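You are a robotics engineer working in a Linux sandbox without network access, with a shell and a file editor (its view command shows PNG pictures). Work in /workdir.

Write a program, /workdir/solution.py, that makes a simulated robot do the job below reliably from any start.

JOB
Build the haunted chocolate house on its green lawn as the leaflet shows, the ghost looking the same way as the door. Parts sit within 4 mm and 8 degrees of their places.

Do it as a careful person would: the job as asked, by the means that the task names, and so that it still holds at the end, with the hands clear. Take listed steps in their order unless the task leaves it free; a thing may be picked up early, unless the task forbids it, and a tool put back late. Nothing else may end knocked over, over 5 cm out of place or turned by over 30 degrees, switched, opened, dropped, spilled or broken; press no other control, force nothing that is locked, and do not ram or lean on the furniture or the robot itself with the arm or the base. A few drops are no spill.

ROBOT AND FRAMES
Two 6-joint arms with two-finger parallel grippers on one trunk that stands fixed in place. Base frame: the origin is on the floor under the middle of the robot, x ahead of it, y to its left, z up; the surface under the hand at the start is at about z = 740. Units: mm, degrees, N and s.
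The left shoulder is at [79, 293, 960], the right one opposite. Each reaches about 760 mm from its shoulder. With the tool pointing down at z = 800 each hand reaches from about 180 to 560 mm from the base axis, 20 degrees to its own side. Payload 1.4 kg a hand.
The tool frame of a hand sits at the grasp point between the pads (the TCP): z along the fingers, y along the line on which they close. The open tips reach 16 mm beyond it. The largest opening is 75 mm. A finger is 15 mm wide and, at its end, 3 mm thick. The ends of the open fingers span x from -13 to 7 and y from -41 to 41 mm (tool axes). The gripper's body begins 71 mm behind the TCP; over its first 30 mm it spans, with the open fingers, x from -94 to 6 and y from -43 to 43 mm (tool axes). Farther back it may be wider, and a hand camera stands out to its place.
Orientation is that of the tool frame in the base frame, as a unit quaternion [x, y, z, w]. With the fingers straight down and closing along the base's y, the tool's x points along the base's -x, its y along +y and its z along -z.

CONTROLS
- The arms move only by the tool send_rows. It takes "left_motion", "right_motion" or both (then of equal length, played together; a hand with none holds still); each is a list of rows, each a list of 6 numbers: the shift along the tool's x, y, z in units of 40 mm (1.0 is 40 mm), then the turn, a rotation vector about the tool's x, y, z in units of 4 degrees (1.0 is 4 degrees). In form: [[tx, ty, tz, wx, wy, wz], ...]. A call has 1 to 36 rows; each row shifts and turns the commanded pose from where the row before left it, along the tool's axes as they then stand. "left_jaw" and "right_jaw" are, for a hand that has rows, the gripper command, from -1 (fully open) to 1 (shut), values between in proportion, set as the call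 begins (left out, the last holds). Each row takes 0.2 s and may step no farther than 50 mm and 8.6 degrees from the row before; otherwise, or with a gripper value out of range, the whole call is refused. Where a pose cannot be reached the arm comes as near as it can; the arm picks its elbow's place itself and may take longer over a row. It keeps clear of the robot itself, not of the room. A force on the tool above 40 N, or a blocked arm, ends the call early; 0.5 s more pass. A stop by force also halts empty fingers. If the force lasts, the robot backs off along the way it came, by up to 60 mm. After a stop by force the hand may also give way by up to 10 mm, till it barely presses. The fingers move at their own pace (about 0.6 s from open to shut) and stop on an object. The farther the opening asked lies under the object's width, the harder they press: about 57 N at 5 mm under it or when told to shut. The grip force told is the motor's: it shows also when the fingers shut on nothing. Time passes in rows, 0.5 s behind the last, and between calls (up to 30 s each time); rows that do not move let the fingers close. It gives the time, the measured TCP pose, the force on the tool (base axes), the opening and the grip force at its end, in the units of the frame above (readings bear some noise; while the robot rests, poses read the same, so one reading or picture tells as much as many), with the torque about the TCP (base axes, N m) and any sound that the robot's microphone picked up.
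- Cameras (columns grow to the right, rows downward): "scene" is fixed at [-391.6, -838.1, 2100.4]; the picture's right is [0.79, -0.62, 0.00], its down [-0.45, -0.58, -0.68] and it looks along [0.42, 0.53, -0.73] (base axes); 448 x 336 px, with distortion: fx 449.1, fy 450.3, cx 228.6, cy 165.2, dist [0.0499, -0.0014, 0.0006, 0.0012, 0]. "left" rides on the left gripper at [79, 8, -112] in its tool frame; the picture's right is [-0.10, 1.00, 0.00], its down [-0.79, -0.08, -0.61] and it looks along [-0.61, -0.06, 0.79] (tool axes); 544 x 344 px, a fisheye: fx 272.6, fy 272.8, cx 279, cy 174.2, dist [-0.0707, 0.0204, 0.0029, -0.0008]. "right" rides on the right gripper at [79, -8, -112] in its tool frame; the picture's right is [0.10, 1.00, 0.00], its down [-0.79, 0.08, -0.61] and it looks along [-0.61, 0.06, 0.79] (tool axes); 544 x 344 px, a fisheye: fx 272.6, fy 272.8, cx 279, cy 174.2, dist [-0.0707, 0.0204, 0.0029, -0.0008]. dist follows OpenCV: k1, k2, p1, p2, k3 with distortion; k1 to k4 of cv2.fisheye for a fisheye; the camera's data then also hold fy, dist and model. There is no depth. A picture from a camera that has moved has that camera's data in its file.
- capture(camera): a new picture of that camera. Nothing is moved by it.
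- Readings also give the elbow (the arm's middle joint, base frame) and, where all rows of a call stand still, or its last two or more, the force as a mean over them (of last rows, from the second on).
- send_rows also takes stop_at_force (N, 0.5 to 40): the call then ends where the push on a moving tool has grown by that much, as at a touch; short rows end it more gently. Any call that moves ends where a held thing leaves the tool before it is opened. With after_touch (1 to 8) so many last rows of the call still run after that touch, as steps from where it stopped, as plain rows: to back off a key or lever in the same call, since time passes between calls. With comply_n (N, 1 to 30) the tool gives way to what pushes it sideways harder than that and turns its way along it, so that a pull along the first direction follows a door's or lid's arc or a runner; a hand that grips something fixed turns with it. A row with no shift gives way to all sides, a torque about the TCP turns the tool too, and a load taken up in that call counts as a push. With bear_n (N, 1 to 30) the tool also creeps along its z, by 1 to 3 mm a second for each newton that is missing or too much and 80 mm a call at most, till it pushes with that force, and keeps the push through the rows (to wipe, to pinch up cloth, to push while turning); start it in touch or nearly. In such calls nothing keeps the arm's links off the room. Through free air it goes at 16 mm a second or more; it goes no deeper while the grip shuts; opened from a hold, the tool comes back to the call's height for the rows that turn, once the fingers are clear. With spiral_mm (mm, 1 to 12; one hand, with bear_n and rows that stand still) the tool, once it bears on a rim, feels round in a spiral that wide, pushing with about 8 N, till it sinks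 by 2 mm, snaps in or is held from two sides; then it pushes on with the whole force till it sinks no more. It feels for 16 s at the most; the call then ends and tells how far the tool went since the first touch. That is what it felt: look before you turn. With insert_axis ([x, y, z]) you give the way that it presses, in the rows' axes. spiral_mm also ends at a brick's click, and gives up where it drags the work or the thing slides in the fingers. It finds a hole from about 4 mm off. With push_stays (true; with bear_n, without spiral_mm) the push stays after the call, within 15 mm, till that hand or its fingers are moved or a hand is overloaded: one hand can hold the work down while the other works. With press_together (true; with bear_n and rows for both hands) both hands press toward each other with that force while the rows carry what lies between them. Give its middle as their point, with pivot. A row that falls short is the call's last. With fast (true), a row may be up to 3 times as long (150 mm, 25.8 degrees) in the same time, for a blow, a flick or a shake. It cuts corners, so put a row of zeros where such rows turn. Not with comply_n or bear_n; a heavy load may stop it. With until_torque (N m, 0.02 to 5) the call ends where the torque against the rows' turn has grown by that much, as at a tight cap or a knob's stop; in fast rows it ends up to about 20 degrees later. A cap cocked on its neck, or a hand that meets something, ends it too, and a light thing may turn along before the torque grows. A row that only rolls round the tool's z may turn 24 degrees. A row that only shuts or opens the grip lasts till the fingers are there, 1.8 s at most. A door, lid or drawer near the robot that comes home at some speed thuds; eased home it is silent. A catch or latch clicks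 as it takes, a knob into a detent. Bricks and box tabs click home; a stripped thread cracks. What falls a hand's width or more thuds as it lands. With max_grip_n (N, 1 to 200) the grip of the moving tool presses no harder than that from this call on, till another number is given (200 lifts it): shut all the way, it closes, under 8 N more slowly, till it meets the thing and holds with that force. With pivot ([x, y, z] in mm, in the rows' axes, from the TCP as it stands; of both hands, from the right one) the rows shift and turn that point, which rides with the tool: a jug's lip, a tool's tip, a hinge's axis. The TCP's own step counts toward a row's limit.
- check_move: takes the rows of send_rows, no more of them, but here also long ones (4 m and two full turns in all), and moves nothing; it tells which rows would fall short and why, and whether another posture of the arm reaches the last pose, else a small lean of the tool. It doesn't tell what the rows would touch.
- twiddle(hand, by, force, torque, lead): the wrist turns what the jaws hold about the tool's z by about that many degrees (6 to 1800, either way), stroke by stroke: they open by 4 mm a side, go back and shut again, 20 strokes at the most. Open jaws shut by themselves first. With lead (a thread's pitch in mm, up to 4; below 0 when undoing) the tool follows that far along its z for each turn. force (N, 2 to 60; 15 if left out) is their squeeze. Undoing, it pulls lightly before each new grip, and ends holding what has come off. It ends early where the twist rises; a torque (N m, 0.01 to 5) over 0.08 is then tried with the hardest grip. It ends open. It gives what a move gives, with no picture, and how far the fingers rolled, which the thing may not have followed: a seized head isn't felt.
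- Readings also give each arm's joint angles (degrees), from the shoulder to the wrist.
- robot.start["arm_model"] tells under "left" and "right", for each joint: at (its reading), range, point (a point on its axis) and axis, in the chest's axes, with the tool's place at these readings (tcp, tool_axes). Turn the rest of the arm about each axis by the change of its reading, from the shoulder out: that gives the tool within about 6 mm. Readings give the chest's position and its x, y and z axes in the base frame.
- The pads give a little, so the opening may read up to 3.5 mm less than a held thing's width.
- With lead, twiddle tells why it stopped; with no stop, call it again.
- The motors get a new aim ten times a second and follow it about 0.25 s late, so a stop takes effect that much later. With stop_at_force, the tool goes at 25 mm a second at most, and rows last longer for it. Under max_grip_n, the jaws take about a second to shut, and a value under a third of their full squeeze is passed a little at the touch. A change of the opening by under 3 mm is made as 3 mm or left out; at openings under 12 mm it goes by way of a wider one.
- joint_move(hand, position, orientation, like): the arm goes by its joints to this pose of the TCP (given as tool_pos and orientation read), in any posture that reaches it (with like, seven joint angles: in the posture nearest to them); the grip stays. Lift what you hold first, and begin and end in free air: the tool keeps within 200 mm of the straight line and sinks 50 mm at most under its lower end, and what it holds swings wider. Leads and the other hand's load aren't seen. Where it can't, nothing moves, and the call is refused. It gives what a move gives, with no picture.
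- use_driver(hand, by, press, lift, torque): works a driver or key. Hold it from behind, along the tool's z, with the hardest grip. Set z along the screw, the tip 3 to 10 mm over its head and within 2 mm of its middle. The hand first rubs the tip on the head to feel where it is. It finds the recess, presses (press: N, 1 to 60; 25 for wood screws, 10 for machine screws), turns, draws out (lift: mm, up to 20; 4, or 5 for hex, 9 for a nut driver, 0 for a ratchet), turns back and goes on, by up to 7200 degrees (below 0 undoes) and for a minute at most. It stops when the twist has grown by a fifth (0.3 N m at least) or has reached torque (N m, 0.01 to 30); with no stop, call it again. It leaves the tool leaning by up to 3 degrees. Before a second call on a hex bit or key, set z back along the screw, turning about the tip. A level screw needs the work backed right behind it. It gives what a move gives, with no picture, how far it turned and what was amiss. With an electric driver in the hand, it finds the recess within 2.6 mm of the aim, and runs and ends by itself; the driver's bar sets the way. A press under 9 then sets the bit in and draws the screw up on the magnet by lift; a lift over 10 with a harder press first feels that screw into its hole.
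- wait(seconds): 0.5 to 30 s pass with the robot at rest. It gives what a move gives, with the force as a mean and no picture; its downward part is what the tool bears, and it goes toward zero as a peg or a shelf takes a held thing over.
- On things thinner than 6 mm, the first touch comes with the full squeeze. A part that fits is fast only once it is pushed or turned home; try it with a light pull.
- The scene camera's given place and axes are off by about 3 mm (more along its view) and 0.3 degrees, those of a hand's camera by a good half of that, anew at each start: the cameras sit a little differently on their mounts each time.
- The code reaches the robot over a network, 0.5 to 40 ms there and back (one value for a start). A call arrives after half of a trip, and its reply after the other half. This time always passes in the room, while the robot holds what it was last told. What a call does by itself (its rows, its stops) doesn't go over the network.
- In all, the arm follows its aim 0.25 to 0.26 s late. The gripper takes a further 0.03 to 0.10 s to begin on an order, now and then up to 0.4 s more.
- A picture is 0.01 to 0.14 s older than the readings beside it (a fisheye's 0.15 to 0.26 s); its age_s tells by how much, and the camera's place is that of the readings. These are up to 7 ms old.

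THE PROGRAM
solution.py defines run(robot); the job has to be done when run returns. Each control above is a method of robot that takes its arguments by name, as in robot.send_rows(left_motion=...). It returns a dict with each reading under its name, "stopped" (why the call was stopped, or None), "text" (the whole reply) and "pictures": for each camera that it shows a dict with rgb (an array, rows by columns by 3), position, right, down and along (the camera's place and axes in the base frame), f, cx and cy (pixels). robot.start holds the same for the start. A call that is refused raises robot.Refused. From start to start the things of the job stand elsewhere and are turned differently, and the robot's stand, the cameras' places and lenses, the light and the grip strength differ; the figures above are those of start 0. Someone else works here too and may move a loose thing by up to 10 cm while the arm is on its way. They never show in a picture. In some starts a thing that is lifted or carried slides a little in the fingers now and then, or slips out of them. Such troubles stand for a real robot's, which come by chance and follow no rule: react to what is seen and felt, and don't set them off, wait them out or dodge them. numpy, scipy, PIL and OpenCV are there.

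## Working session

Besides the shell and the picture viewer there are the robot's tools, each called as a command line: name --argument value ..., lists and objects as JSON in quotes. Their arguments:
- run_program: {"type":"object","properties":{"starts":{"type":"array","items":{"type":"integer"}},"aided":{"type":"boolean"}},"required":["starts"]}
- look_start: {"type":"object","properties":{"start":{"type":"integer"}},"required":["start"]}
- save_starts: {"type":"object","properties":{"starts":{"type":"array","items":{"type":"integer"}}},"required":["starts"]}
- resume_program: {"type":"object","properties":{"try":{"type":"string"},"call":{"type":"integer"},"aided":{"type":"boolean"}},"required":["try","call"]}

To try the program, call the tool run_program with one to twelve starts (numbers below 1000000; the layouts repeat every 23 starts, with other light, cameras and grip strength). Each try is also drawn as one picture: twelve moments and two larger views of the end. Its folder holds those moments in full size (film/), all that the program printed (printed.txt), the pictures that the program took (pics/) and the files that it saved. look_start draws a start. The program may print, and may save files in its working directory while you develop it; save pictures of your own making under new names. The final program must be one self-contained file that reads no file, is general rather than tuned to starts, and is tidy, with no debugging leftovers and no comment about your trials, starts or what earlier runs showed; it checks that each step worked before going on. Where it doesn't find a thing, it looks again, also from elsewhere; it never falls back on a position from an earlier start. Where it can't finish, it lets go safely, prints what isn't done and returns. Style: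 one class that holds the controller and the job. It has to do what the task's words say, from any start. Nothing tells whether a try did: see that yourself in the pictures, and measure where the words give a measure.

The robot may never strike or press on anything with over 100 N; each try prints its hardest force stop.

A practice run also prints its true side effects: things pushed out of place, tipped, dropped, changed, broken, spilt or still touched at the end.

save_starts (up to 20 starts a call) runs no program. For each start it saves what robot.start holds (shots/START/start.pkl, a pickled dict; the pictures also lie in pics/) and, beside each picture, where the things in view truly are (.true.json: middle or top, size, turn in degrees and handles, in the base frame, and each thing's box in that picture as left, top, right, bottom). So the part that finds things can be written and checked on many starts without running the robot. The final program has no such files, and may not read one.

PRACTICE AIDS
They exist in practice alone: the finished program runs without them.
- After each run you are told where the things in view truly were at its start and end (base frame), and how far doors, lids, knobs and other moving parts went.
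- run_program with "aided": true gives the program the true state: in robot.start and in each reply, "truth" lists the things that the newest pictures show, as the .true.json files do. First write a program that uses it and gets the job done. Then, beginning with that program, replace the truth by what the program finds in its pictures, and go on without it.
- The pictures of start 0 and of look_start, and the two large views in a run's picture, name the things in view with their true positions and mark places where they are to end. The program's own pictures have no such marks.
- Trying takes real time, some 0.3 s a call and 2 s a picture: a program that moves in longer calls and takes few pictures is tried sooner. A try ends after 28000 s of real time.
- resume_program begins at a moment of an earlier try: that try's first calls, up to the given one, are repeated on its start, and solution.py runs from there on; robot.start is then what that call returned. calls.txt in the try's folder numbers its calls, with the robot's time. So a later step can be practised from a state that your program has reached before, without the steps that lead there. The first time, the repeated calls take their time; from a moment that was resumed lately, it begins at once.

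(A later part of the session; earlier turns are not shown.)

```bash
cd /workdir && cat > a.py <<'E'
from truth import truth
EDGE=[180,280,180,280,180,280,230,280,230,180,180,330,280,330,280,180,280,280,230,230,180,330,180]
known=('chocolate','slotted','purple','round tower','leaflet','side wall','gable','tombstone')
for s in range(23):
    T=truth(s)
    o=[(t['name'],[round(v) for v in (t['centre'][0]-EDGE[s],t['centre'][1])],[round(v) for v in t.get('size',[])],t['foot_top_z']) for t in T if not any(k in t['name'] for k in known)]
    r=[(round(t['centre'][0]-EDGE[s]),round(t['centre'][1])) for t in T if t['name']=='purple roof']
    print(s,r,o)
E
python3 a.py | cut -c1-260; cat truth.py | head -20; ls shots/17/pics
```

```text
0 [(315, -170)] []
1 [(361, -258)] []
2 [(268, -196)] []
3 [(366, -33)] []
4 [(266, -252)] []
5 [(301, -30)] []
6 [(382, -106)] []
7 [(339, -49)] []
8 [(259, -72)] []
9 [(292, -254)] []
10 [(345, -323)] []
11 [(277, -231)] []
12 [(281, -23)] []
13 [(291, -31)] []
14 [(238, -165)] []
15 [(319, -105)] []
16 [(340, -168)] []
17 [(448, -306)] []
18 [(327, -290)] []
19 [(264, -213)] []
20 [(295, -253)] []
21 [(288, -101)] []
22 [(320, -211)] []
import json,glob,pickle
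def truth(s):
    out=[]
    for c in ('scene','left','right'):
        for t in json.load(open(f'shots/{s}/pics/000_{c}.true.json'))['things']:
            if not any(o['name']==t['name'] and o['centre']==t['centre'] for o in out): out.append(t)
    return out
if __name__=='__main__':
  names=set()
  for s in range(23):
    T=truth(s)
    d=pickle.load(open(f'shots/{s}/start.pkl','rb'))
    l=f'{s:2d} '
    for n in ('chocolate lawn','slotted block','purple roof','round tower','purple spire','chocolate ghost','chocolate pumpkin'):
        t=[t for t in T if t['name']==n]
        l+= n.split()[1][:4]+(' %4d %4d %4d | '%(*t[0]['centre'][:2],t[0]['yaw']) if t else ' -- | ')
    print(l, T[0]['foot_top_z'], d['left_tool_pos'],d['right_tool_pos'])
    for t in T: names.add((t['name'],tuple(t['size']),tuple(t['foot_top_z'])))
  for n in sorted(names): print(n)
000_left.json
000_left.png
000_left.true.json
000_right.json
000_right.png
000_right.true.json
000_scene.json
000_scene.png
000_scene.true.json
```

```bash
cd /workdir && python3 - <<'E'
import cv2,numpy as np
ims=[cv2.imread(f'shots/{s}/pics/000_scene.png') for s in (17,10,13,18)]
cv2.imwrite('/tmp/m.png',cv2.resize(np.vstack([np.hstack(ims[:2]),np.hstack(ims[2:])]),None,fx=1.4,fy=1.4,interpolation=cv2.INTER_CUBIC))
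E
cat top.py | head -30
```

```text
import pickle,sys,cv2,numpy as np
from truth import truth
def top(st,sc=4.0):
    s=pickle.load(open(f'shots/{st}/start.pkl','rb'));p=s['pictures']['scene']
    xs=np.arange(1100,50,-sc);ys=np.arange(900,-800,-sc)
    P=np.stack([*np.meshgrid(xs,ys,indexing='ij'),np.full((len(xs),len(ys)),740.)],-1)
    R=np.array([p['right'],p['down'],p['along']]);Q=(P-p['position'])@R.T
    K=np.array([[p['f'],0,p['cx']],[0,p['fy'],p['cy']],[0,0,1]])
    uv=cv2.projectPoints(Q.reshape(-1,3),np.zeros(3),np.zeros(3),K,np.array(p['dist']))[0].reshape(len(xs),len(ys),2).astype(np.float32)
    im=cv2.remap(p['rgb'][:,:,::-1].copy(),uv,None,cv2.INTER_CUBIC)
    for x in (200,300,400):
        r=int((1100-x)/sc);im[r,::6]=(255,0,0)
    cv2.putText(im,str(st),(5,20),0,.7,(0,0,255),2)
    return im
ims=[top(int(a)) for a in sys.argv[1:]]
cv2.imwrite('/tmp/m.png',np.vstack([np.hstack(ims[i:i+3]) for i in range(0,len(ims),3)]))
```

View /tmp/m.png

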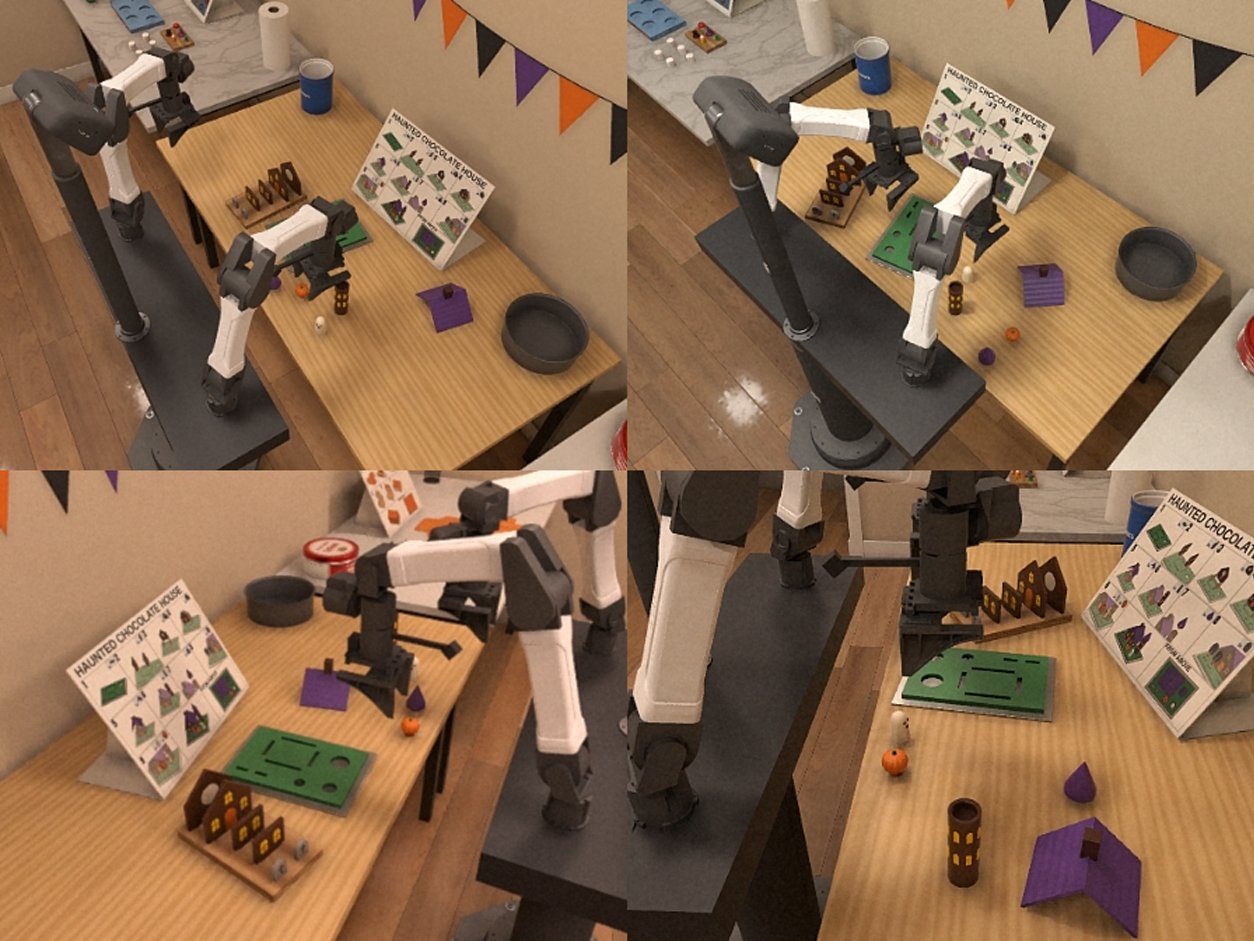

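```bash
cd /workdir && python3 - <<'E'
import pickle,cv2,numpy as np
EDGE=[180,280,180,280,180,280,230,280,230,180,180,330,280,330,280,180,280,280,230,230,180,330,180]
ims=[]
for st in (17,10,13,1,9,20,4,11):
    s=pickle.load(open(f'shots/{st}/start.pkl','rb'));p=s['pictures']['scene']
    sc=4.
    xs=np.arange(EDGE[st]+800,EDGE[st]+200,-sc);ys=np.arange(900,-800,-sc)
    P=np.stack([*np.meshgrid(xs,ys,indexing='ij'),np.full((len(xs),len(ys)),740.)],-1)
    R=np.array([p['right'],p['down'],p['along']]);Q=(P-p['position'])@R.T
    K=np.array([[p['f'],0,p['cx']],[0,p['fy'],p['cy']],[0,0,1]])
    uv=cv2.projectPoints(Q.reshape(-1,3),np.zeros(3),np.zeros(3),K,np.array(p['dist']))[0].reshape(len(xs),len(ys),2).astype(np.float32)
    im=cv2.remap(p['rgb'][:,:,::-1].copy(),uv,None,cv2.INTER_CUBIC)
    for x in (450,500,550): im[int((800-x)/sc),::6]=(255,0,0)
    for y in (-500,-400,-300,500,600): im[::6,int((900-y)/sc)]=(255,0,0)
    cv2.putText(im,str(st),(5,20),0,.7,(0,0,255),2);ims.append(im)
cv2.imwrite('/tmp/m.png',np.vstack([np.hstack(ims[i:i+2]) for i in range(0,8,2)]))
E
```

```text
(no output)
```

View /tmp/m.png

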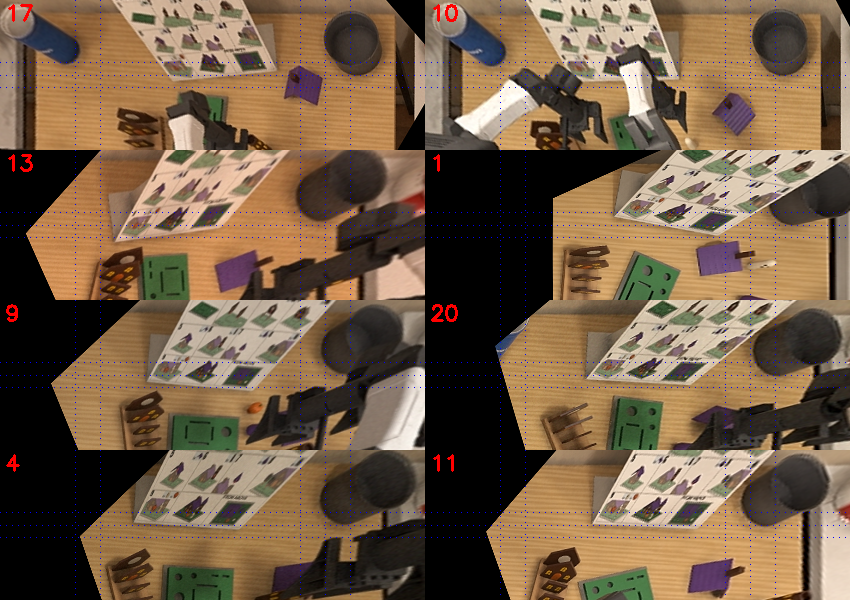

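```bash
cd /workdir && python3 - <<'E'
from ed import F
F('p1').sub("dark([box((450, 800), ys, (TABLE, 905)) for ys in ((-800, -290), (520, 900))])","dark([box((495, 800), (-800, -385), (TABLE, 835)), box((500, 800), (560, 900), (TABLE, 905))])")
E
./ptall.sh 17 10; cat > /tmp/x.py <<'E'
def main(b):
    b.build()
E
./build.sh dev
```

```text
 1 17 sim 524 s, 191 calls, 150 pics, cpu 9 DRAG lawn[-40. -40. 100.] DRAG block[-40.   0.  10.] moon:l+40/24 c5.4 DRAG block[ 40.   0. -10.] roof:r-56/24 c6.1 tomb:l-40/24 c5.4 tomb:l+8/24 c4.3 takes 14 | si280/0.8 si350/0.8 mo280/0.8 do350/0.8 ro350/0.9 to350/0.9 sp350/0.9 to440/0.9 to440/0.6 pu440/0.8 gh440/0.4
 1 10 sim 477 s, 173 calls, 142 pics, cpu 10 DRAG lawn[-40. -40. -20.] roof:r-16/24 c3.3 tomb:l+16/24 c4.6 tomb:l-8/24 c4.6 pump:r+0/24 c5.8 takes 12 | si350/0.7 si350/0.8 mo350/0.9 do350/0.5 ro350/0.8 to350/0.7 sp350/0.9 to440/0.7 to350/0.9 pu440/0.2 gh440/0.7
```

run_program --starts '[12,13,14,15,16,17,18,19,20,21,22,3]' --aided true

```text
start 12: the program ran to its end; ended at 424 s after 317 calls; force stops 1, the hardest at 42 N; side effects: hh back is still touched; picture: runs/021_start12/film.png
truly, at the start (base frame, mm): chocolate lawn middle [432.0, 210.0, 748.0], turned 96.0 degrees; moon gable middle [543.0, 484.0, 807.0], turned -107.0 degrees; door gable middle [497.0, 498.0, 807.0], turned -107.0 degrees; purple roof middle [561.0, -23.0, 786.0], turned 178.0 degrees; side wall middle [451.0, 513.0, 780.0], turned -107.0 degrees; side wall middle [406.0, 527.0, 780.0], turned -107.0 degrees; round tower middle [548.0, -180.0, 799.0], turned 138.0 degrees; purple spire middle [383.0, -167.0, 772.0], turned 11.0 degrees; tombstone middle [368.0, 568.0, 770.0], turned -107.0 degrees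; tombstone middle [351.0, 514.0, 770.0], turned -107.0 degrees; chocolate ghost middle [351.0, 6.0, 769.0], turned 77.0 degrees; chocolate pumpkin middle [408.0, -80.0, 763.0], turned 128.0 degrees; slotted block middle [451.0, 513.0, 749.0], turned -107.0 degrees
truly, at the end (base frame, mm): chocolate lawn middle [387.0, 164.0, 748.0], turned 171.0 degrees; moon gable middle [141.0, 422.0, 991.0], turned -126.0 degrees; door gable middle [497.0, 498.0, 807.0], turned -107.0 degrees; purple roof middle [561.0, -23.0, 786.0], turned 178.0 degrees; side wall middle [356.0, 147.0, 778.0], turned 81.0 degrees; side wall middle [455.0, 132.0, 778.0], turned 81.0 degrees; round tower middle [548.0, -180.0, 799.0], turned 138.0 degrees; purple spire middle [383.0, -167.0, 772.0], turned 11.0 degrees; tombstone middle [368.0, 568.0, 770.0], turned -107.0 degrees; tombstone middle [351.0, 514.0, 770.0], turned -107.0 degrees; chocolate ghost middle [351.0, 6.0, 769.0], turned 77.0 degrees; chocolate pumpkin middle [408.0, -80.0, 763.0], turned 128.0 degrees; slotted block middle [451.0, 513.0, 749.0], turned -107.0 degrees
real 924 s, cpu 55 s, sim 424 s, left 9

start 13: the program ran to its end; ended at 836 s after 674 calls; force stops 1, the hardest at 44 N; side effects: none; picture: runs/021_start13/film.png
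truly, at the start (base frame, mm): chocolate lawn middle [563.0, 252.0, 748.0], turned -177.0 degrees; moon gable middle [639.0, 455.0, 807.0], turned -104.0 degrees; door gable middle [593.0, 466.0, 807.0], turned -104.0 degrees; purple roof middle [621.0, -31.0, 786.0], turned 103.0 degrees; side wall middle [546.0, 477.0, 780.0], turned -104.0 degrees; side wall middle [499.0, 488.0, 780.0], turned -104.0 degrees; round tower middle [555.0, -276.0, 799.0], turned 146.0 degrees; purple spire middle [410.0, -57.0, 772.0], turned -160.0 degrees; tombstone middle [459.0, 527.0, 770.0], turned -104.0 degrees; tombstone middle [446.0, 472.0, 770.0], turned -104.0 degrees; chocolate ghost middle [458.0, -184.0, 769.0], turned -177.0 degrees; chocolate pumpkin middle [391.0, 46.0, 763.0], turned -87.0 degrees; slotted block middle [546.0, 477.0, 749.0], turned -104.0 degrees
truly, at the end (base frame, mm): chocolate lawn middle [516.0, 217.0, 748.0], turned -174.0 degrees; door gable middle [540.0, 238.0, 805.0], turned -175.0 degrees; purple roof middle [544.0, 197.0, 852.0], turned 6.0 degrees; side wall middle [492.0, 193.0, 778.0], turned 95.0 degrees; round tower middle [555.0, -276.0, 799.0], turned 146.0 degrees; purple spire middle [410.0, -57.0, 772.0], turned -160.0 degrees; tombstone middle [459.0, 527.0, 770.0], turned -104.0 degrees; tombstone middle [446.0, 473.0, 770.0], turned -104.0 degrees; chocolate ghost middle [458.0, -184.0, 769.0], turned -177.0 degrees; chocolate pumpkin middle [391.0, 46.0, 763.0], turned -87.0 degrees
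real 1539 s, cpu 84 s, sim 836 s, left 7

start 14: the program ran to its end; ended at 873 s after 709 calls; force stops 0; side effects: none; picture: runs/021_start14/film.png
truly, at the start (base frame, mm): chocolate lawn middle [497.0, 115.0, 748.0], turned 99.0 degrees; moon gable middle [583.0, 395.0, 807.0], turned -87.0 degrees; door gable middle [535.0, 393.0, 807.0], turned -87.0 degrees; purple roof middle [518.0, -165.0, 786.0], turned -89.0 degrees; side wall middle [487.0, 390.0, 780.0], turned -87.0 degrees; side wall middle [439.0, 387.0, 780.0], turned -87.0 degrees; round tower middle [513.0, -376.0, 799.0], turned 130.0 degrees; purple spire middle [373.0, -95.0, 772.0], turned 169.0 degrees; tombstone middle [390.0, 412.0, 770.0], turned -87.0 degrees; tombstone middle [393.0, 356.0, 770.0], turned -87.0 degrees; chocolate ghost middle [339.0, -2.0, 769.0], turned 170.0 degrees; chocolate pumpkin middle [400.0, -180.0, 763.0], turned -100.0 degrees; slotted block middle [487.0, 390.0, 749.0], turned -87.0 degrees
truly, at the end (base frame, mm): chocolate lawn middle [465.0, 152.0, 748.0], turned 173.0 degrees; purple roof middle [487.0, 128.0, 852.0], turned -6.0 degrees; round tower middle [513.0, -376.0, 799.0], turned 130.0 degrees; purple spire middle [373.0, -95.0, 772.0], turned 169.0 degrees; tombstone middle [391.0, 408.0, 770.0], turned -86.0 degrees; tombstone middle [395.0, 353.0, 770.0], turned -85.0 degrees; chocolate ghost middle [339.0, -2.0, 769.0], turned 170.0 degrees; chocolate pumpkin middle [400.0, -180.0, 763.0], turned -100.0 degrees; slotted block middle [488.0, 389.0, 749.0], turned -85.0 degrees
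real 1623 s, cpu 91 s, sim 872 s, left 7

start 15: the program ran to its end; ended at 759 s after 583 calls; force stops 0; side effects: none; picture: runs/021_start15/film.png
truly, at the start (base frame, mm): chocolate lawn middle [428.0, 184.0, 748.0], turned 176.0 degrees; moon gable middle [493.0, 417.0, 807.0], turned -98.0 degrees; door gable middle [445.0, 424.0, 807.0], turned -98.0 degrees; purple roof middle [499.0, -105.0, 786.0], turned -172.0 degrees; side wall middle [398.0, 431.0, 780.0], turned -98.0 degrees; side wall middle [350.0, 438.0, 780.0], turned -98.0 degrees; round tower middle [329.0, 20.0, 799.0], turned 155.0 degrees; purple spire middle [653.0, -178.0, 772.0], turned -122.0 degrees; tombstone middle [307.0, 473.0, 770.0], turned -98.0 degrees; tombstone middle [299.0, 418.0, 770.0], turned -98.0 degrees; chocolate ghost middle [377.0, -102.0, 769.0], turned -114.0 degrees; chocolate pumpkin middle [266.0, -78.0, 763.0], turned 44.0 degrees; slotted block middle [398.0, 431.0, 749.0], turned -98.0 degrees
truly, at the end (base frame, mm): chocolate lawn middle [428.0, 184.0, 748.0], turned 176.0 degrees; moon gable middle [449.0, 119.0, 805.0], turned 176.0 degrees; purple roof middle [452.0, 162.0, 852.0], turned 176.0 degrees; side wall middle [401.0, 164.0, 778.0], turned 86.0 degrees; round tower middle [329.0, 20.0, 799.0], turned 155.0 degrees; purple spire middle [653.0, -178.0, 772.0], turned -122.0 degrees; tombstone middle [307.0, 473.0, 770.0], turned -98.0 degrees; tombstone middle [299.0, 418.0, 770.0], turned -98.0 degrees; chocolate ghost middle [377.0, -102.0, 769.0], turned -114.0 degrees; chocolate pumpkin middle [266.0, -78.0, 763.0], turned 44.0 degrees; slotted block middle [398.0, 431.0, 749.0], turned -98.0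 degrees
real 1447 s, cpu 73 s, sim 759 s, left 7

start 16: the program ran to its end; ended at 908 s after 773 calls; force stops 0; side effects: none; picture: runs/021_start16/film.png
truly, at the start (base frame, mm): chocolate lawn middle [485.0, 50.0, 748.0], turned -175.0 degrees; moon gable middle [639.0, 299.0, 807.0], turned -120.0 degrees; door gable middle [597.0, 323.0, 807.0], turned -120.0 degrees; purple roof middle [620.0, -168.0, 786.0], turned 81.0 degrees; side wall middle [556.0, 347.0, 780.0], turned -120.0 degrees; side wall middle [514.0, 370.0, 780.0], turned -120.0 degrees; round tower middle [440.0, -162.0, 799.0], turned -172.0 degrees; purple spire middle [415.0, -317.0, 772.0], turned 14.0 degrees; tombstone middle [487.0, 419.0, 770.0], turned -120.0 degrees; tombstone middle [459.0, 370.0, 770.0], turned -120.0 degrees; chocolate ghost middle [681.0, 23.0, 769.0], turned -167.0 degrees; chocolate pumpkin middle [525.0, -291.0, 763.0], turned 90.0 degrees; slotted block middle [556.0, 347.0, 749.0], turned -120.0 degrees
truly, at the end (base frame, mm): chocolate lawn middle [489.0, 91.0, 748.0], turned -138.0 degrees; moon gable middle [549.0, 61.0, 805.0], turned -138.0 degrees; door gable middle [494.0, 121.0, 805.0], turned -138.0 degrees; purple roof middle [521.0, 92.0, 852.0], turned 43.0 degrees; side wall middle [485.0, 57.0, 778.0], turned 132.0 degrees; round tower middle [440.0, -162.0, 799.0], turned -172.0 degrees; purple spire middle [415.0, -317.0, 772.0], turned 14.0 degrees; tombstone middle [486.0, 419.0, 770.0], turned -120.0 degrees; tombstone middle [459.0, 370.0, 770.0], turned -120.0 degrees; chocolate ghost middle [681.0, 23.0, 769.0], turned -167.0 degrees; chocolate pumpkin middle [525.0, -291.0, 763.0],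 turned 90.0 degrees
real 1755 s, cpu 102 s, sim 908 s, left 7

start 17: the program ran to its end; ended at 1369 s after 1226 calls; force stops 0; side effects: none; picture: runs/021_start17/film.png
truly, at the start (base frame, mm): chocolate lawn middle [563.0, 106.0, 748.0], turned 175.0 degrees; moon gable middle [585.0, 317.0, 807.0], turned -86.0 degrees; door gable middle [537.0, 313.0, 807.0], turned -86.0 degrees; purple roof middle [728.0, -306.0, 786.0], turned -101.0 degrees; side wall middle [489.0, 310.0, 780.0], turned -86.0 degrees; side wall middle [441.0, 307.0, 780.0], turned -86.0 degrees; round tower middle [476.0, -163.0, 799.0], turned -144.0 degrees; purple spire middle [352.0, 8.0, 772.0], turned 167.0 degrees; tombstone middle [391.0, 331.0, 770.0], turned -86.0 degrees; tombstone middle [395.0, 275.0, 770.0], turned -86.0 degrees; chocolate ghost middle [393.0, -191.0, 769.0], turned -54.0 degrees; chocolate pumpkin middle [407.0, -64.0, 763.0], turned -73.0 degrees; slotted block middle [489.0, 310.0, 749.0], turned -86.0 degrees
truly, at the end (base frame, mm): chocolate lawn middle [533.0, 64.0, 748.0], turned -87.0 degrees; moon gable middle [603.0, 92.0, 805.0], turned -87.0 degrees; door gable middle [514.0, 87.0, 805.0], turned -87.0 degrees; purple roof middle [570.0, 90.0, 852.0], turned -87.0 degrees; side wall middle [557.0, 40.0, 778.0], turned -177.0 degrees; side wall middle [551.0, 141.0, 778.0], turned -177.0 degrees; round tower middle [569.0, -14.0, 805.0], turned -156.0 degrees; purple spire middle [570.0, -14.0, 887.0], turned -175.0 degrees; tombstone middle [471.0, 114.0, 768.0], turned -87.0 degrees; tombstone middle [469.0, 156.0, 768.0], turned -87.0 degrees; chocolate ghost middle [490.0, -27.0, 775.0], turned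 -82.0 degrees; chocolate pumpkin middle [480.0, 33.0, 769.0], turned -84.0 degrees; slotted block middle [495.0, 344.0, 749.0], turned -87.0 degrees
real 2749 s, cpu 158 s, sim 1369 s, left 0

start 18: the program ran to its end; ended at 720 s after 583 calls; force stops 0; side effects: none; picture: runs/021_start18/film.png
truly, at the start (base frame, mm): chocolate lawn middle [418.0, 149.0, 748.0], turned 173.0 degrees; moon gable middle [569.0, 435.0, 807.0], turned -63.0 degrees; door gable middle [526.0, 413.0, 807.0], turned -63.0 degrees; purple roof middle [557.0, -290.0, 786.0], turned 166.0 degrees; side wall middle [483.0, 391.0, 780.0], turned -63.0 degrees; side wall middle [441.0, 369.0, 780.0], turned -63.0 degrees; round tower middle [406.0, -285.0, 799.0], turned -116.0 degrees; purple spire middle [570.0, -135.0, 772.0], turned 142.0 degrees; tombstone middle [385.0, 372.0, 770.0], turned -63.0 degrees; tombstone middle [411.0, 323.0, 770.0], turned -63.0 degrees; chocolate ghost middle [294.0, -27.0, 769.0], turned 69.0 degrees; chocolate pumpkin middle [296.0, -102.0, 763.0], turned 30.0 degrees; slotted block middle [483.0, 391.0, 749.0], turned -63.0 degrees
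truly, at the end (base frame, mm): chocolate lawn middle [418.0, 149.0, 748.0], turned 173.0 degrees; moon gable middle [435.0, 84.0, 805.0], turned -7.0 degrees; door gable middle [445.0, 165.0, 805.0], turned 173.0 degrees; purple roof middle [440.0, 125.0, 852.0], turned 173.0 degrees; round tower middle [406.0, -285.0, 799.0], turned -116.0 degrees; purple spire middle [570.0, -135.0, 772.0], turned 142.0 degrees; tombstone middle [385.0, 372.0, 770.0], turned -63.0 degrees; tombstone middle [411.0, 323.0, 770.0], turned -63.0 degrees; chocolate ghost middle [294.0, -27.0, 769.0], turned 69.0 degrees; chocolate pumpkin middle [296.0, -102.0, 763.0], turned 30.0 degrees; slotted block middle [483.0, 391.0, 749.0], turned -63.0 degrees
real 1345 s, cpu 77 s, sim 720 s, left 7

start 19: the program ran to its end; ended at 709 s after 528 calls; force stops 0; side effects: none; picture: runs/021_start19/film.png
truly, at the start (base frame, mm): chocolate lawn middle [455.0, 56.0, 748.0], turned -84.0 degrees; moon gable middle [541.0, 289.0, 807.0], turned -89.0 degrees; door gable middle [493.0, 288.0, 807.0], turned -89.0 degrees; purple roof middle [494.0, -213.0, 786.0], turned 163.0 degrees; side wall middle [445.0, 288.0, 780.0], turned -89.0 degrees; side wall middle [397.0, 287.0, 780.0], turned -89.0 degrees; round tower middle [311.0, -317.0, 799.0], turned 119.0 degrees; purple spire middle [276.0, -82.0, 772.0], turned -31.0 degrees; tombstone middle [348.0, 315.0, 770.0], turned -89.0 degrees; tombstone middle [349.0, 259.0, 770.0], turned -89.0 degrees; chocolate ghost middle [383.0, -358.0, 769.0], turned 94.0 degrees; chocolate pumpkin middle [292.0, 45.0, 763.0], turned -41.0 degrees; slotted block middle [445.0, 288.0, 749.0], turned -89.0 degrees
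truly, at the end (base frame, mm): chocolate lawn middle [456.0, 56.0, 748.0], turned -84.0 degrees; moon gable middle [523.0, 89.0, 805.0], turned -84.0 degrees; door gable middle [435.0, 78.0, 805.0], turned -83.0 degrees; purple roof middle [491.0, 85.0, 852.0], turned 97.0 degrees; side wall middle [481.0, 32.0, 778.0], turned 7.0 degrees; side wall middle [469.0, 134.0, 778.0], turned 7.0 degrees; round tower middle [496.0, -20.0, 805.0], turned -129.0 degrees; purple spire middle [497.0, -20.0, 887.0], turned 21.0 degrees; tombstone middle [390.0, 102.0, 768.0], turned -83.0 degrees; tombstone middle [386.0, 144.0, 768.0], turned -84.0 degrees; chocolate ghost middle [383.0, -358.0, 769.0], turned 94.0 degrees; chocolate pumpkin middle [404.0, 22.0, 769.0], turned -49.0 degrees; slotted block middle [445.0, 288.0, 749.0], turned -89.0 degrees; leaflet middle [750.0, 28.0, 873.0], turned -93.0 degrees
real 1350 s, cpu 82 s, sim 709 s, left 1

start 20: the program ran to its end; ended at 1122 s after 775 calls; force stops 0; side effects: none; picture: runs/021_start20/film.png
truly, at the start (base frame, mm): chocolate lawn middle [449.0, 64.0, 748.0], turned -8.0 degrees; moon gable middle [507.0, 367.0, 807.0], turned -69.0 degrees; door gable middle [463.0, 350.0, 807.0], turned -69.0 degrees; purple roof middle [475.0, -253.0, 786.0], turned -152.0 degrees; side wall middle [418.0, 332.0, 780.0], turned -69.0 degrees; side wall middle [373.0, 315.0, 780.0], turned -69.0 degrees; round tower middle [327.0, -362.0, 799.0], turned -107.0 degrees; purple spire middle [385.0, -111.0, 772.0], turned -153.0 degrees; tombstone middle [318.0, 323.0, 770.0], turned -69.0 degrees; tombstone middle [339.0, 271.0, 770.0], turned -69.0 degrees; chocolate ghost middle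 [288.0, -115.0, 769.0], turned 87.0 degrees; chocolate pumpkin middle [238.0, 121.0, 763.0], turned -60.0 degrees; slotted block middle [418.0, 332.0, 749.0], turned -69.0 degrees; leaflet middle [749.0, 43.0, 873.0], turned -93.0 degrees
truly, at the end (base frame, mm): chocolate lawn middle [415.0, 60.0, 748.0], turned -24.0 degrees; moon gable middle [417.0, 127.0, 805.0], turned -25.0 degrees; purple roof middle [400.0, 90.0, 852.0], turned -24.0 degrees; side wall middle [354.0, 112.0, 778.0], turned -115.0 degrees; round tower middle [316.0, -266.0, 760.0], turned -167.0 degrees; purple spire middle [385.0, -111.0, 772.0], turned -153.0 degrees; tombstone middle [318.0, 323.0, 770.0], turned -69.0 degrees; tombstone middle [339.0, 271.0, 770.0], turned -69.0 degrees; chocolate ghost middle [288.0, -115.0, 769.0], turned 87.0 degrees; slotted block middle [418.0, 332.0, 749.0], turned -69.0 degrees
real 1711 s, cpu 113 s, sim 1122 s, left 6

start 21: the program ran to its end; ended at 1291 s after 958 calls; force stops 0; side effects: none; picture: runs/021_start21/film.png
truly, at the start (base frame, mm): chocolate lawn middle [544.0, 170.0, 748.0], turned -3.0 degrees; moon gable middle [607.0, 411.0, 807.0], turned -85.0 degrees; door gable middle [560.0, 407.0, 807.0], turned -85.0 degrees; purple roof middle [618.0, -101.0, 786.0], turned -34.0 degrees; side wall middle [512.0, 403.0, 780.0], turned -85.0 degrees; side wall middle [464.0, 399.0, 780.0], turned -85.0 degrees; round tower middle [397.0, -365.0, 799.0], turned -87.0 degrees; purple spire middle [479.0, -142.0, 772.0], turned 112.0 degrees; tombstone middle [414.0, 423.0, 770.0], turned -85.0 degrees; tombstone middle [418.0, 367.0, 770.0], turned -85.0 degrees; chocolate ghost middle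 [527.0, 23.0, 769.0], turned -113.0 degrees; chocolate pumpkin middle [700.0, -259.0, 763.0], turned -53.0 degrees; slotted block middle [512.0, 403.0, 749.0], turned -85.0 degrees
truly, at the end (base frame, mm): chocolate lawn middle [511.0, 203.0, 748.0], turned -4.0 degrees; door gable middle [484.0, 186.0, 805.0], turned -4.0 degrees; purple roof middle [489.0, 236.0, 852.0], turned -5.0 degrees; round tower middle [594.0, 229.0, 805.0], turned 12.0 degrees; purple spire middle [595.0, 229.0, 887.0], turned 105.0 degrees; tombstone middle [454.0, 148.0, 768.0], turned 176.0 degrees; tombstone middle [412.0, 151.0, 768.0], turned 176.0 degrees; chocolate ghost middle [596.0, 149.0, 775.0], turned -2.0 degrees; chocolate pumpkin middle [535.0, 146.0, 769.0], turned 16.0 degrees; slotted block middle [521.0, 408.0, 749.0], turned -87.0 degrees
real 2383 s, cpu 134 s, sim 1291 s, left 0

start 22: the program ran to its end; ended at 927 s after 729 calls; force stops 0; side effects: none; picture: runs/021_start22/film.png
truly, at the start (base frame, mm): chocolate lawn middle [476.0, 77.0, 748.0], turned 108.0 degrees; moon gable middle [434.0, 377.0, 807.0], turned -100.0 degrees; door gable middle [386.0, 385.0, 807.0], turned -100.0 degrees; purple roof middle [500.0, -211.0, 786.0], turned -92.0 degrees; side wall middle [339.0, 393.0, 780.0], turned -100.0 degrees; side wall middle [292.0, 401.0, 780.0], turned -100.0 degrees; round tower middle [377.0, -242.0, 799.0], turned 120.0 degrees; purple spire middle [258.0, -60.0, 772.0], turned -24.0 degrees; tombstone middle [249.0, 437.0, 770.0], turned -100.0 degrees; tombstone middle [240.0, 382.0, 770.0], turned -100.0 degrees; chocolate ghost middle [290.0, 274.0, 769.0], turned -167.0 degrees; chocolate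 pumpkin middle [247.0, 14.0, 763.0], turned -115.0 degrees; slotted block middle [339.0, 393.0, 749.0], turned -100.0 degrees
truly, at the end (base frame, mm): chocolate lawn middle [412.0, 109.0, 748.0], turned 144.0 degrees; door gable middle [443.0, 110.0, 805.0], turned 144.0 degrees; purple roof middle [419.0, 77.0, 852.0], turned -36.0 degrees; side wall middle [378.0, 107.0, 778.0], turned -127.0 degrees; round tower middle [329.0, 131.0, 805.0], turned 143.0 degrees; purple spire middle [329.0, 131.0, 887.0], turned -1.0 degrees; tombstone middle [490.0, 126.0, 768.0], turned -36.0 degrees; tombstone middle [525.0, 100.0, 768.0], turned -37.0 degrees; chocolate ghost middle [369.0, 200.0, 775.0], turned 145.0 degrees; chocolate pumpkin middle [422.0, 170.0, 769.0], turned 29.0 degrees; slotted block middle [339.0, 393.0, 749.0], turned -100.0 degrees
real 1811 s, cpu 105 s, sim 927 s, left 0

start 3: the program ran to its end; ended at 726 s after 595 calls; force stops 0; side effects: none; picture: runs/021_start3/film.png
truly, at the start (base frame, mm): chocolate lawn middle [436.0, 110.0, 748.0], turned -103.0 degrees; moon gable middle [566.0, 374.0, 807.0], turned -97.0 degrees; door gable middle [519.0, 380.0, 807.0], turned -97.0 degrees; purple roof middle [646.0, -33.0, 786.0], turned -87.0 degrees; side wall middle [471.0, 386.0, 780.0], turned -97.0 degrees; side wall middle [424.0, 393.0, 780.0], turned -97.0 degrees; round tower middle [351.0, -203.0, 799.0], turned -11.0 degrees; purple spire middle [638.0, 110.0, 772.0], turned 101.0 degrees; tombstone middle [380.0, 427.0, 770.0], turned -97.0 degrees; tombstone middle [372.0, 371.0, 770.0], turned -97.0 degrees; chocolate ghost middle [450.0, -334.0, 769.0], turned 75.0 degrees; chocolate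 pumpkin middle [543.0, -275.0, 763.0], turned -124.0 degrees; slotted block middle [471.0, 386.0, 749.0], turned -97.0 degrees
truly, at the end (base frame, mm): chocolate lawn middle [436.0, 110.0, 748.0], turned -103.0 degrees; door gable middle [423.0, 138.0, 805.0], turned -103.0 degrees; purple roof middle [463.0, 129.0, 852.0], turned -103.0 degrees; side wall middle [452.0, 79.0, 778.0], turned 167.0 degrees; round tower middle [351.0, -203.0, 799.0], turned -11.0 degrees; purple spire middle [638.0, 110.0, 772.0], turned 101.0 degrees; tombstone middle [380.0, 427.0, 770.0], turned -97.0 degrees; tombstone middle [372.0, 371.0, 770.0], turned -97.0 degrees; chocolate ghost middle [450.0, -334.0, 769.0], turned 75.0 degrees; chocolate pumpkin middle [543.0, -275.0, 763.0], turned -124.0 degrees; slotted block middle [471.0, 386.0, 749.0], turned -97.0 degrees
real 1328 s, cpu 71 s, sim 726 s, left 7
```

```bash
cd /workdir; for s in 15 3 18; do ./ev.sh 021_start$s | grep -v -E 'watch from|TAKE' | cut -c1-100 | head -40; done
```

```text
== 021_start15
[26 36] EDGE 192
[63 93] inspected side:85/41
[63 93] PLACED side wall [0.1 0. -0.4 1.2 0.3 -0.2] True
[101 154] inspected side:88/60
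[101 154] PLACED side wall [0.1 0.2 -1. 1. 0.4 0.2] True
[143 208] inspected moon:90/62
[143 208] PLACED moon gable [-0.2 0.2 -0.4 -2.5 -0.2 0.3] True
[181 258] inspected door:77/43
[181 258] PLACED door gable [-0.3 0.4 0.1 -0.4 -0.2 0.4] True
[216 303] inspected roof:75/109
[216 303] PLACED roof [-3. -2.5 2. -0.6 -0.7 -1.5] False
[247 346] inspected roof:84/139
[247 346] PLACED roof [-3.5 -3.3 2.5 -0.6 -0.2 -1.2] False
[278 384] inspected roof:84/140
[278 384] PLACED roof [-3.6 -3.2 2.6 -0.7 0.1 -1.1] False
[313 426] inspected roof:83/139
[313 426] PLACED roof [-3.6 -3.7 2.8 -0.8 -0. -1.1] False
[344 465] inspected roof:84/140
[344 465] PLACED roof [-3.1 -3.6 2.5 -0.7 -0.2 -1.1] False
[379 507] inspected roof:84/141
[379 507] PLACED roof [-3.6 -6.5 2.7 -0.9 0.2 -1.1] False
[414 548] inspected roof:87/138
[414 548] PLACED roof [-3.2 -5.2 2.9 -0.8 -0.1 -1.2] False
[449 589] inspected roof:85/139
[449 589] PLACED roof [-3.5 -4.5 2.8 -0.9 0.3 -1.1] False
[484 630] inspected roof:83/140
[484 630] PLACED roof [-3.4 -3.8 2.9 -0.9 -0. -1.2] False
[515 669] inspected roof:82/141
[515 669] PLACED roof [-3.5 -4.6 2.8 -0.9 0. -1.2] False
[550 710] inspected roof:83/138
[550 710] PLACED roof [-3.5 -3.5 2.8 -0.9 0.2 -1.2] False
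[581 749] inspected roof:82/137
[581 749] PLACED roof [-3.8 -3.3 2.9 -0.9 0.2 -1.2] False
Not done: roof, tower, spire, tombstone, tombstone, pumpkin, ghost
== 021_start3
[26 37] EDGE 282
[63 91] inspected side:92/73
[63 91] PLACED side wall [-0. -0. -0.3 -0.1 -0.3 -0.1] True
[113 149] inspected side:98/56
[113 149] PLACED side wall [-0.2 -0.1 -0.8 1. -0.5 0.3] True
[151 201] inspected moon:94/50
[151 201] PLACED moon gable [0. 0. -0.5 0.2 0.1 -0. ] True
[189 248] inspected door:75/69
[189 248] PLACED door gable [-0.2 -0.2 -0.3 -0.3 -0.1 -0.1] True
[228 295] inspected roof:96/111
[228 295] PLACED roof [-3.8 -3.1 2.3 -0.3 -0.7 -0.9] False
[259 334] inspected roof:95/85
[259 334] PLACED roof [-3.1 0.9 1.8 0.7 -1.2 0.8] False
[290 370] inspected roof:95/83
[290 370] PLACED roof [-2.3 0.9 1.4 0.4 -1.3 0.5] False
[325 410] inspected roof:98/81
[325 410] PLACED roof [-2.1 2. 1.7 0.4 -1.4 0.8] False
[356 447] inspected roof:96/82
[356 447] PLACED roof [-1.8 0.9 1.3 0.3 -1.5 0.7] False
[391 486] inspected roof:97/88
[391 486] PLACED roof [-2.9 -0.3 1.5 0.6 -1. 0.8] False
[422 523] inspected roof:95/88
[422 523] PLACED roof [-2.3 0.3 1.5 0.3 -1.5 0.7] False
[453 560] inspected roof:94/84
[453 560] PLACED roof [-2.4 0.6 1.6 0.3 -1.5 0.7] False
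[496 605] inspected roof:90/135
[496 605] PLACED roof [-2.4 2.8 0.7 0.5 -0.6 1.2] False
[527 642] inspected roof:95/86
[527 642] PLACED roof [-2.2 0.8 1.3 0.3 -1.3 0.8] False
[562 681] inspected roof:96/80
[562 681] PLACED roof [-2.3 0.9 1.4 0.2 -1.6 0.9] False
[593 718] inspected roof:95/83
[593 718] PLACED roof [-2.3 1.3 1.4 0.5 -1.3 1. ] False
Not done: roof, tower, spire, tombstone, tombstone, pumpkin, ghost
== 021_start18
[26 38] EDGE 237
[59 89] inspected side:81/42
[59 89] PLACED side wall [-0.2 -0.1 -0.4 -0.3 -0.1 -0.4] True
[93 134] inspected side:83/35
[93 134] PLACED side wall [-0. 0. -0.5 -0.8 -0.1 -0.2] True
[135 187] inspected moon:82/50
[135 187] PLACED moon gable [0. -0. -0.9 1.2 -0.1 0.1] True
[169 236] inspected door:91/55
[169 236] PLACED door gable [-0.3 0.4 0.1 -0.4 -0.1 0.1] True
[200 277] inspected roof:82/142
[200 277] PLACED roof [1.8 -2.7 1.7 -0.7 0.8 1.2] False
[239 322] inspected roof:87/86
[239 322] PLACED roof [1.8 1.8 1.9 0. 0.6 -0.8] False
[270 358] inspected roof:74/108
[270 358] PLACED roof [3. 3.5 2.3 0.4 0.3 -1. ] False
[305 398] inspected roof:85/85
[305 398] PLACED roof [1.6 1.7 1.6 0.1 0.6 -0.8] False
[340 436] inspected roof:75/85
[340 436] PLACED roof [1.8 1.8 1.7 0. 0.7 -0.8] False
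[379 478] inspected roof:77/107
[379 478] PLACED roof [3.1 3.4 2. 0.5 0.1 -1. ] False
[422 523] inspected roof:77/104
[422 523] PLACED roof [3.1 4.2 2.1 0.5 0.2 -1.1] False
[453 560] inspected roof:76/104
[453 560] PLACED roof [3.4 3.9 2.1 0.6 -0.2 -1. ] False
[488 599] inspected roof:79/105
[488 599] PLACED roof [2.9 2.9 1.9 0.5 0. -1. ] False
[519 636] inspected roof:78/105
[519 636] PLACED roof [3.2 3. 2.2 0.5 0. -1. ] False
[550 673] inspected roof:79/106
[550 673] PLACED roof [3.4 2.8 2. 0.6 -0. -0.9] False
[581 710] inspected roof:77/107
[581 710] PLACED roof [3.4 3.6 2.2 0.5 -0. -0.8] False
Not done: roof, tower, spire, tombstone, tombstone, pumpkin, ghost
```

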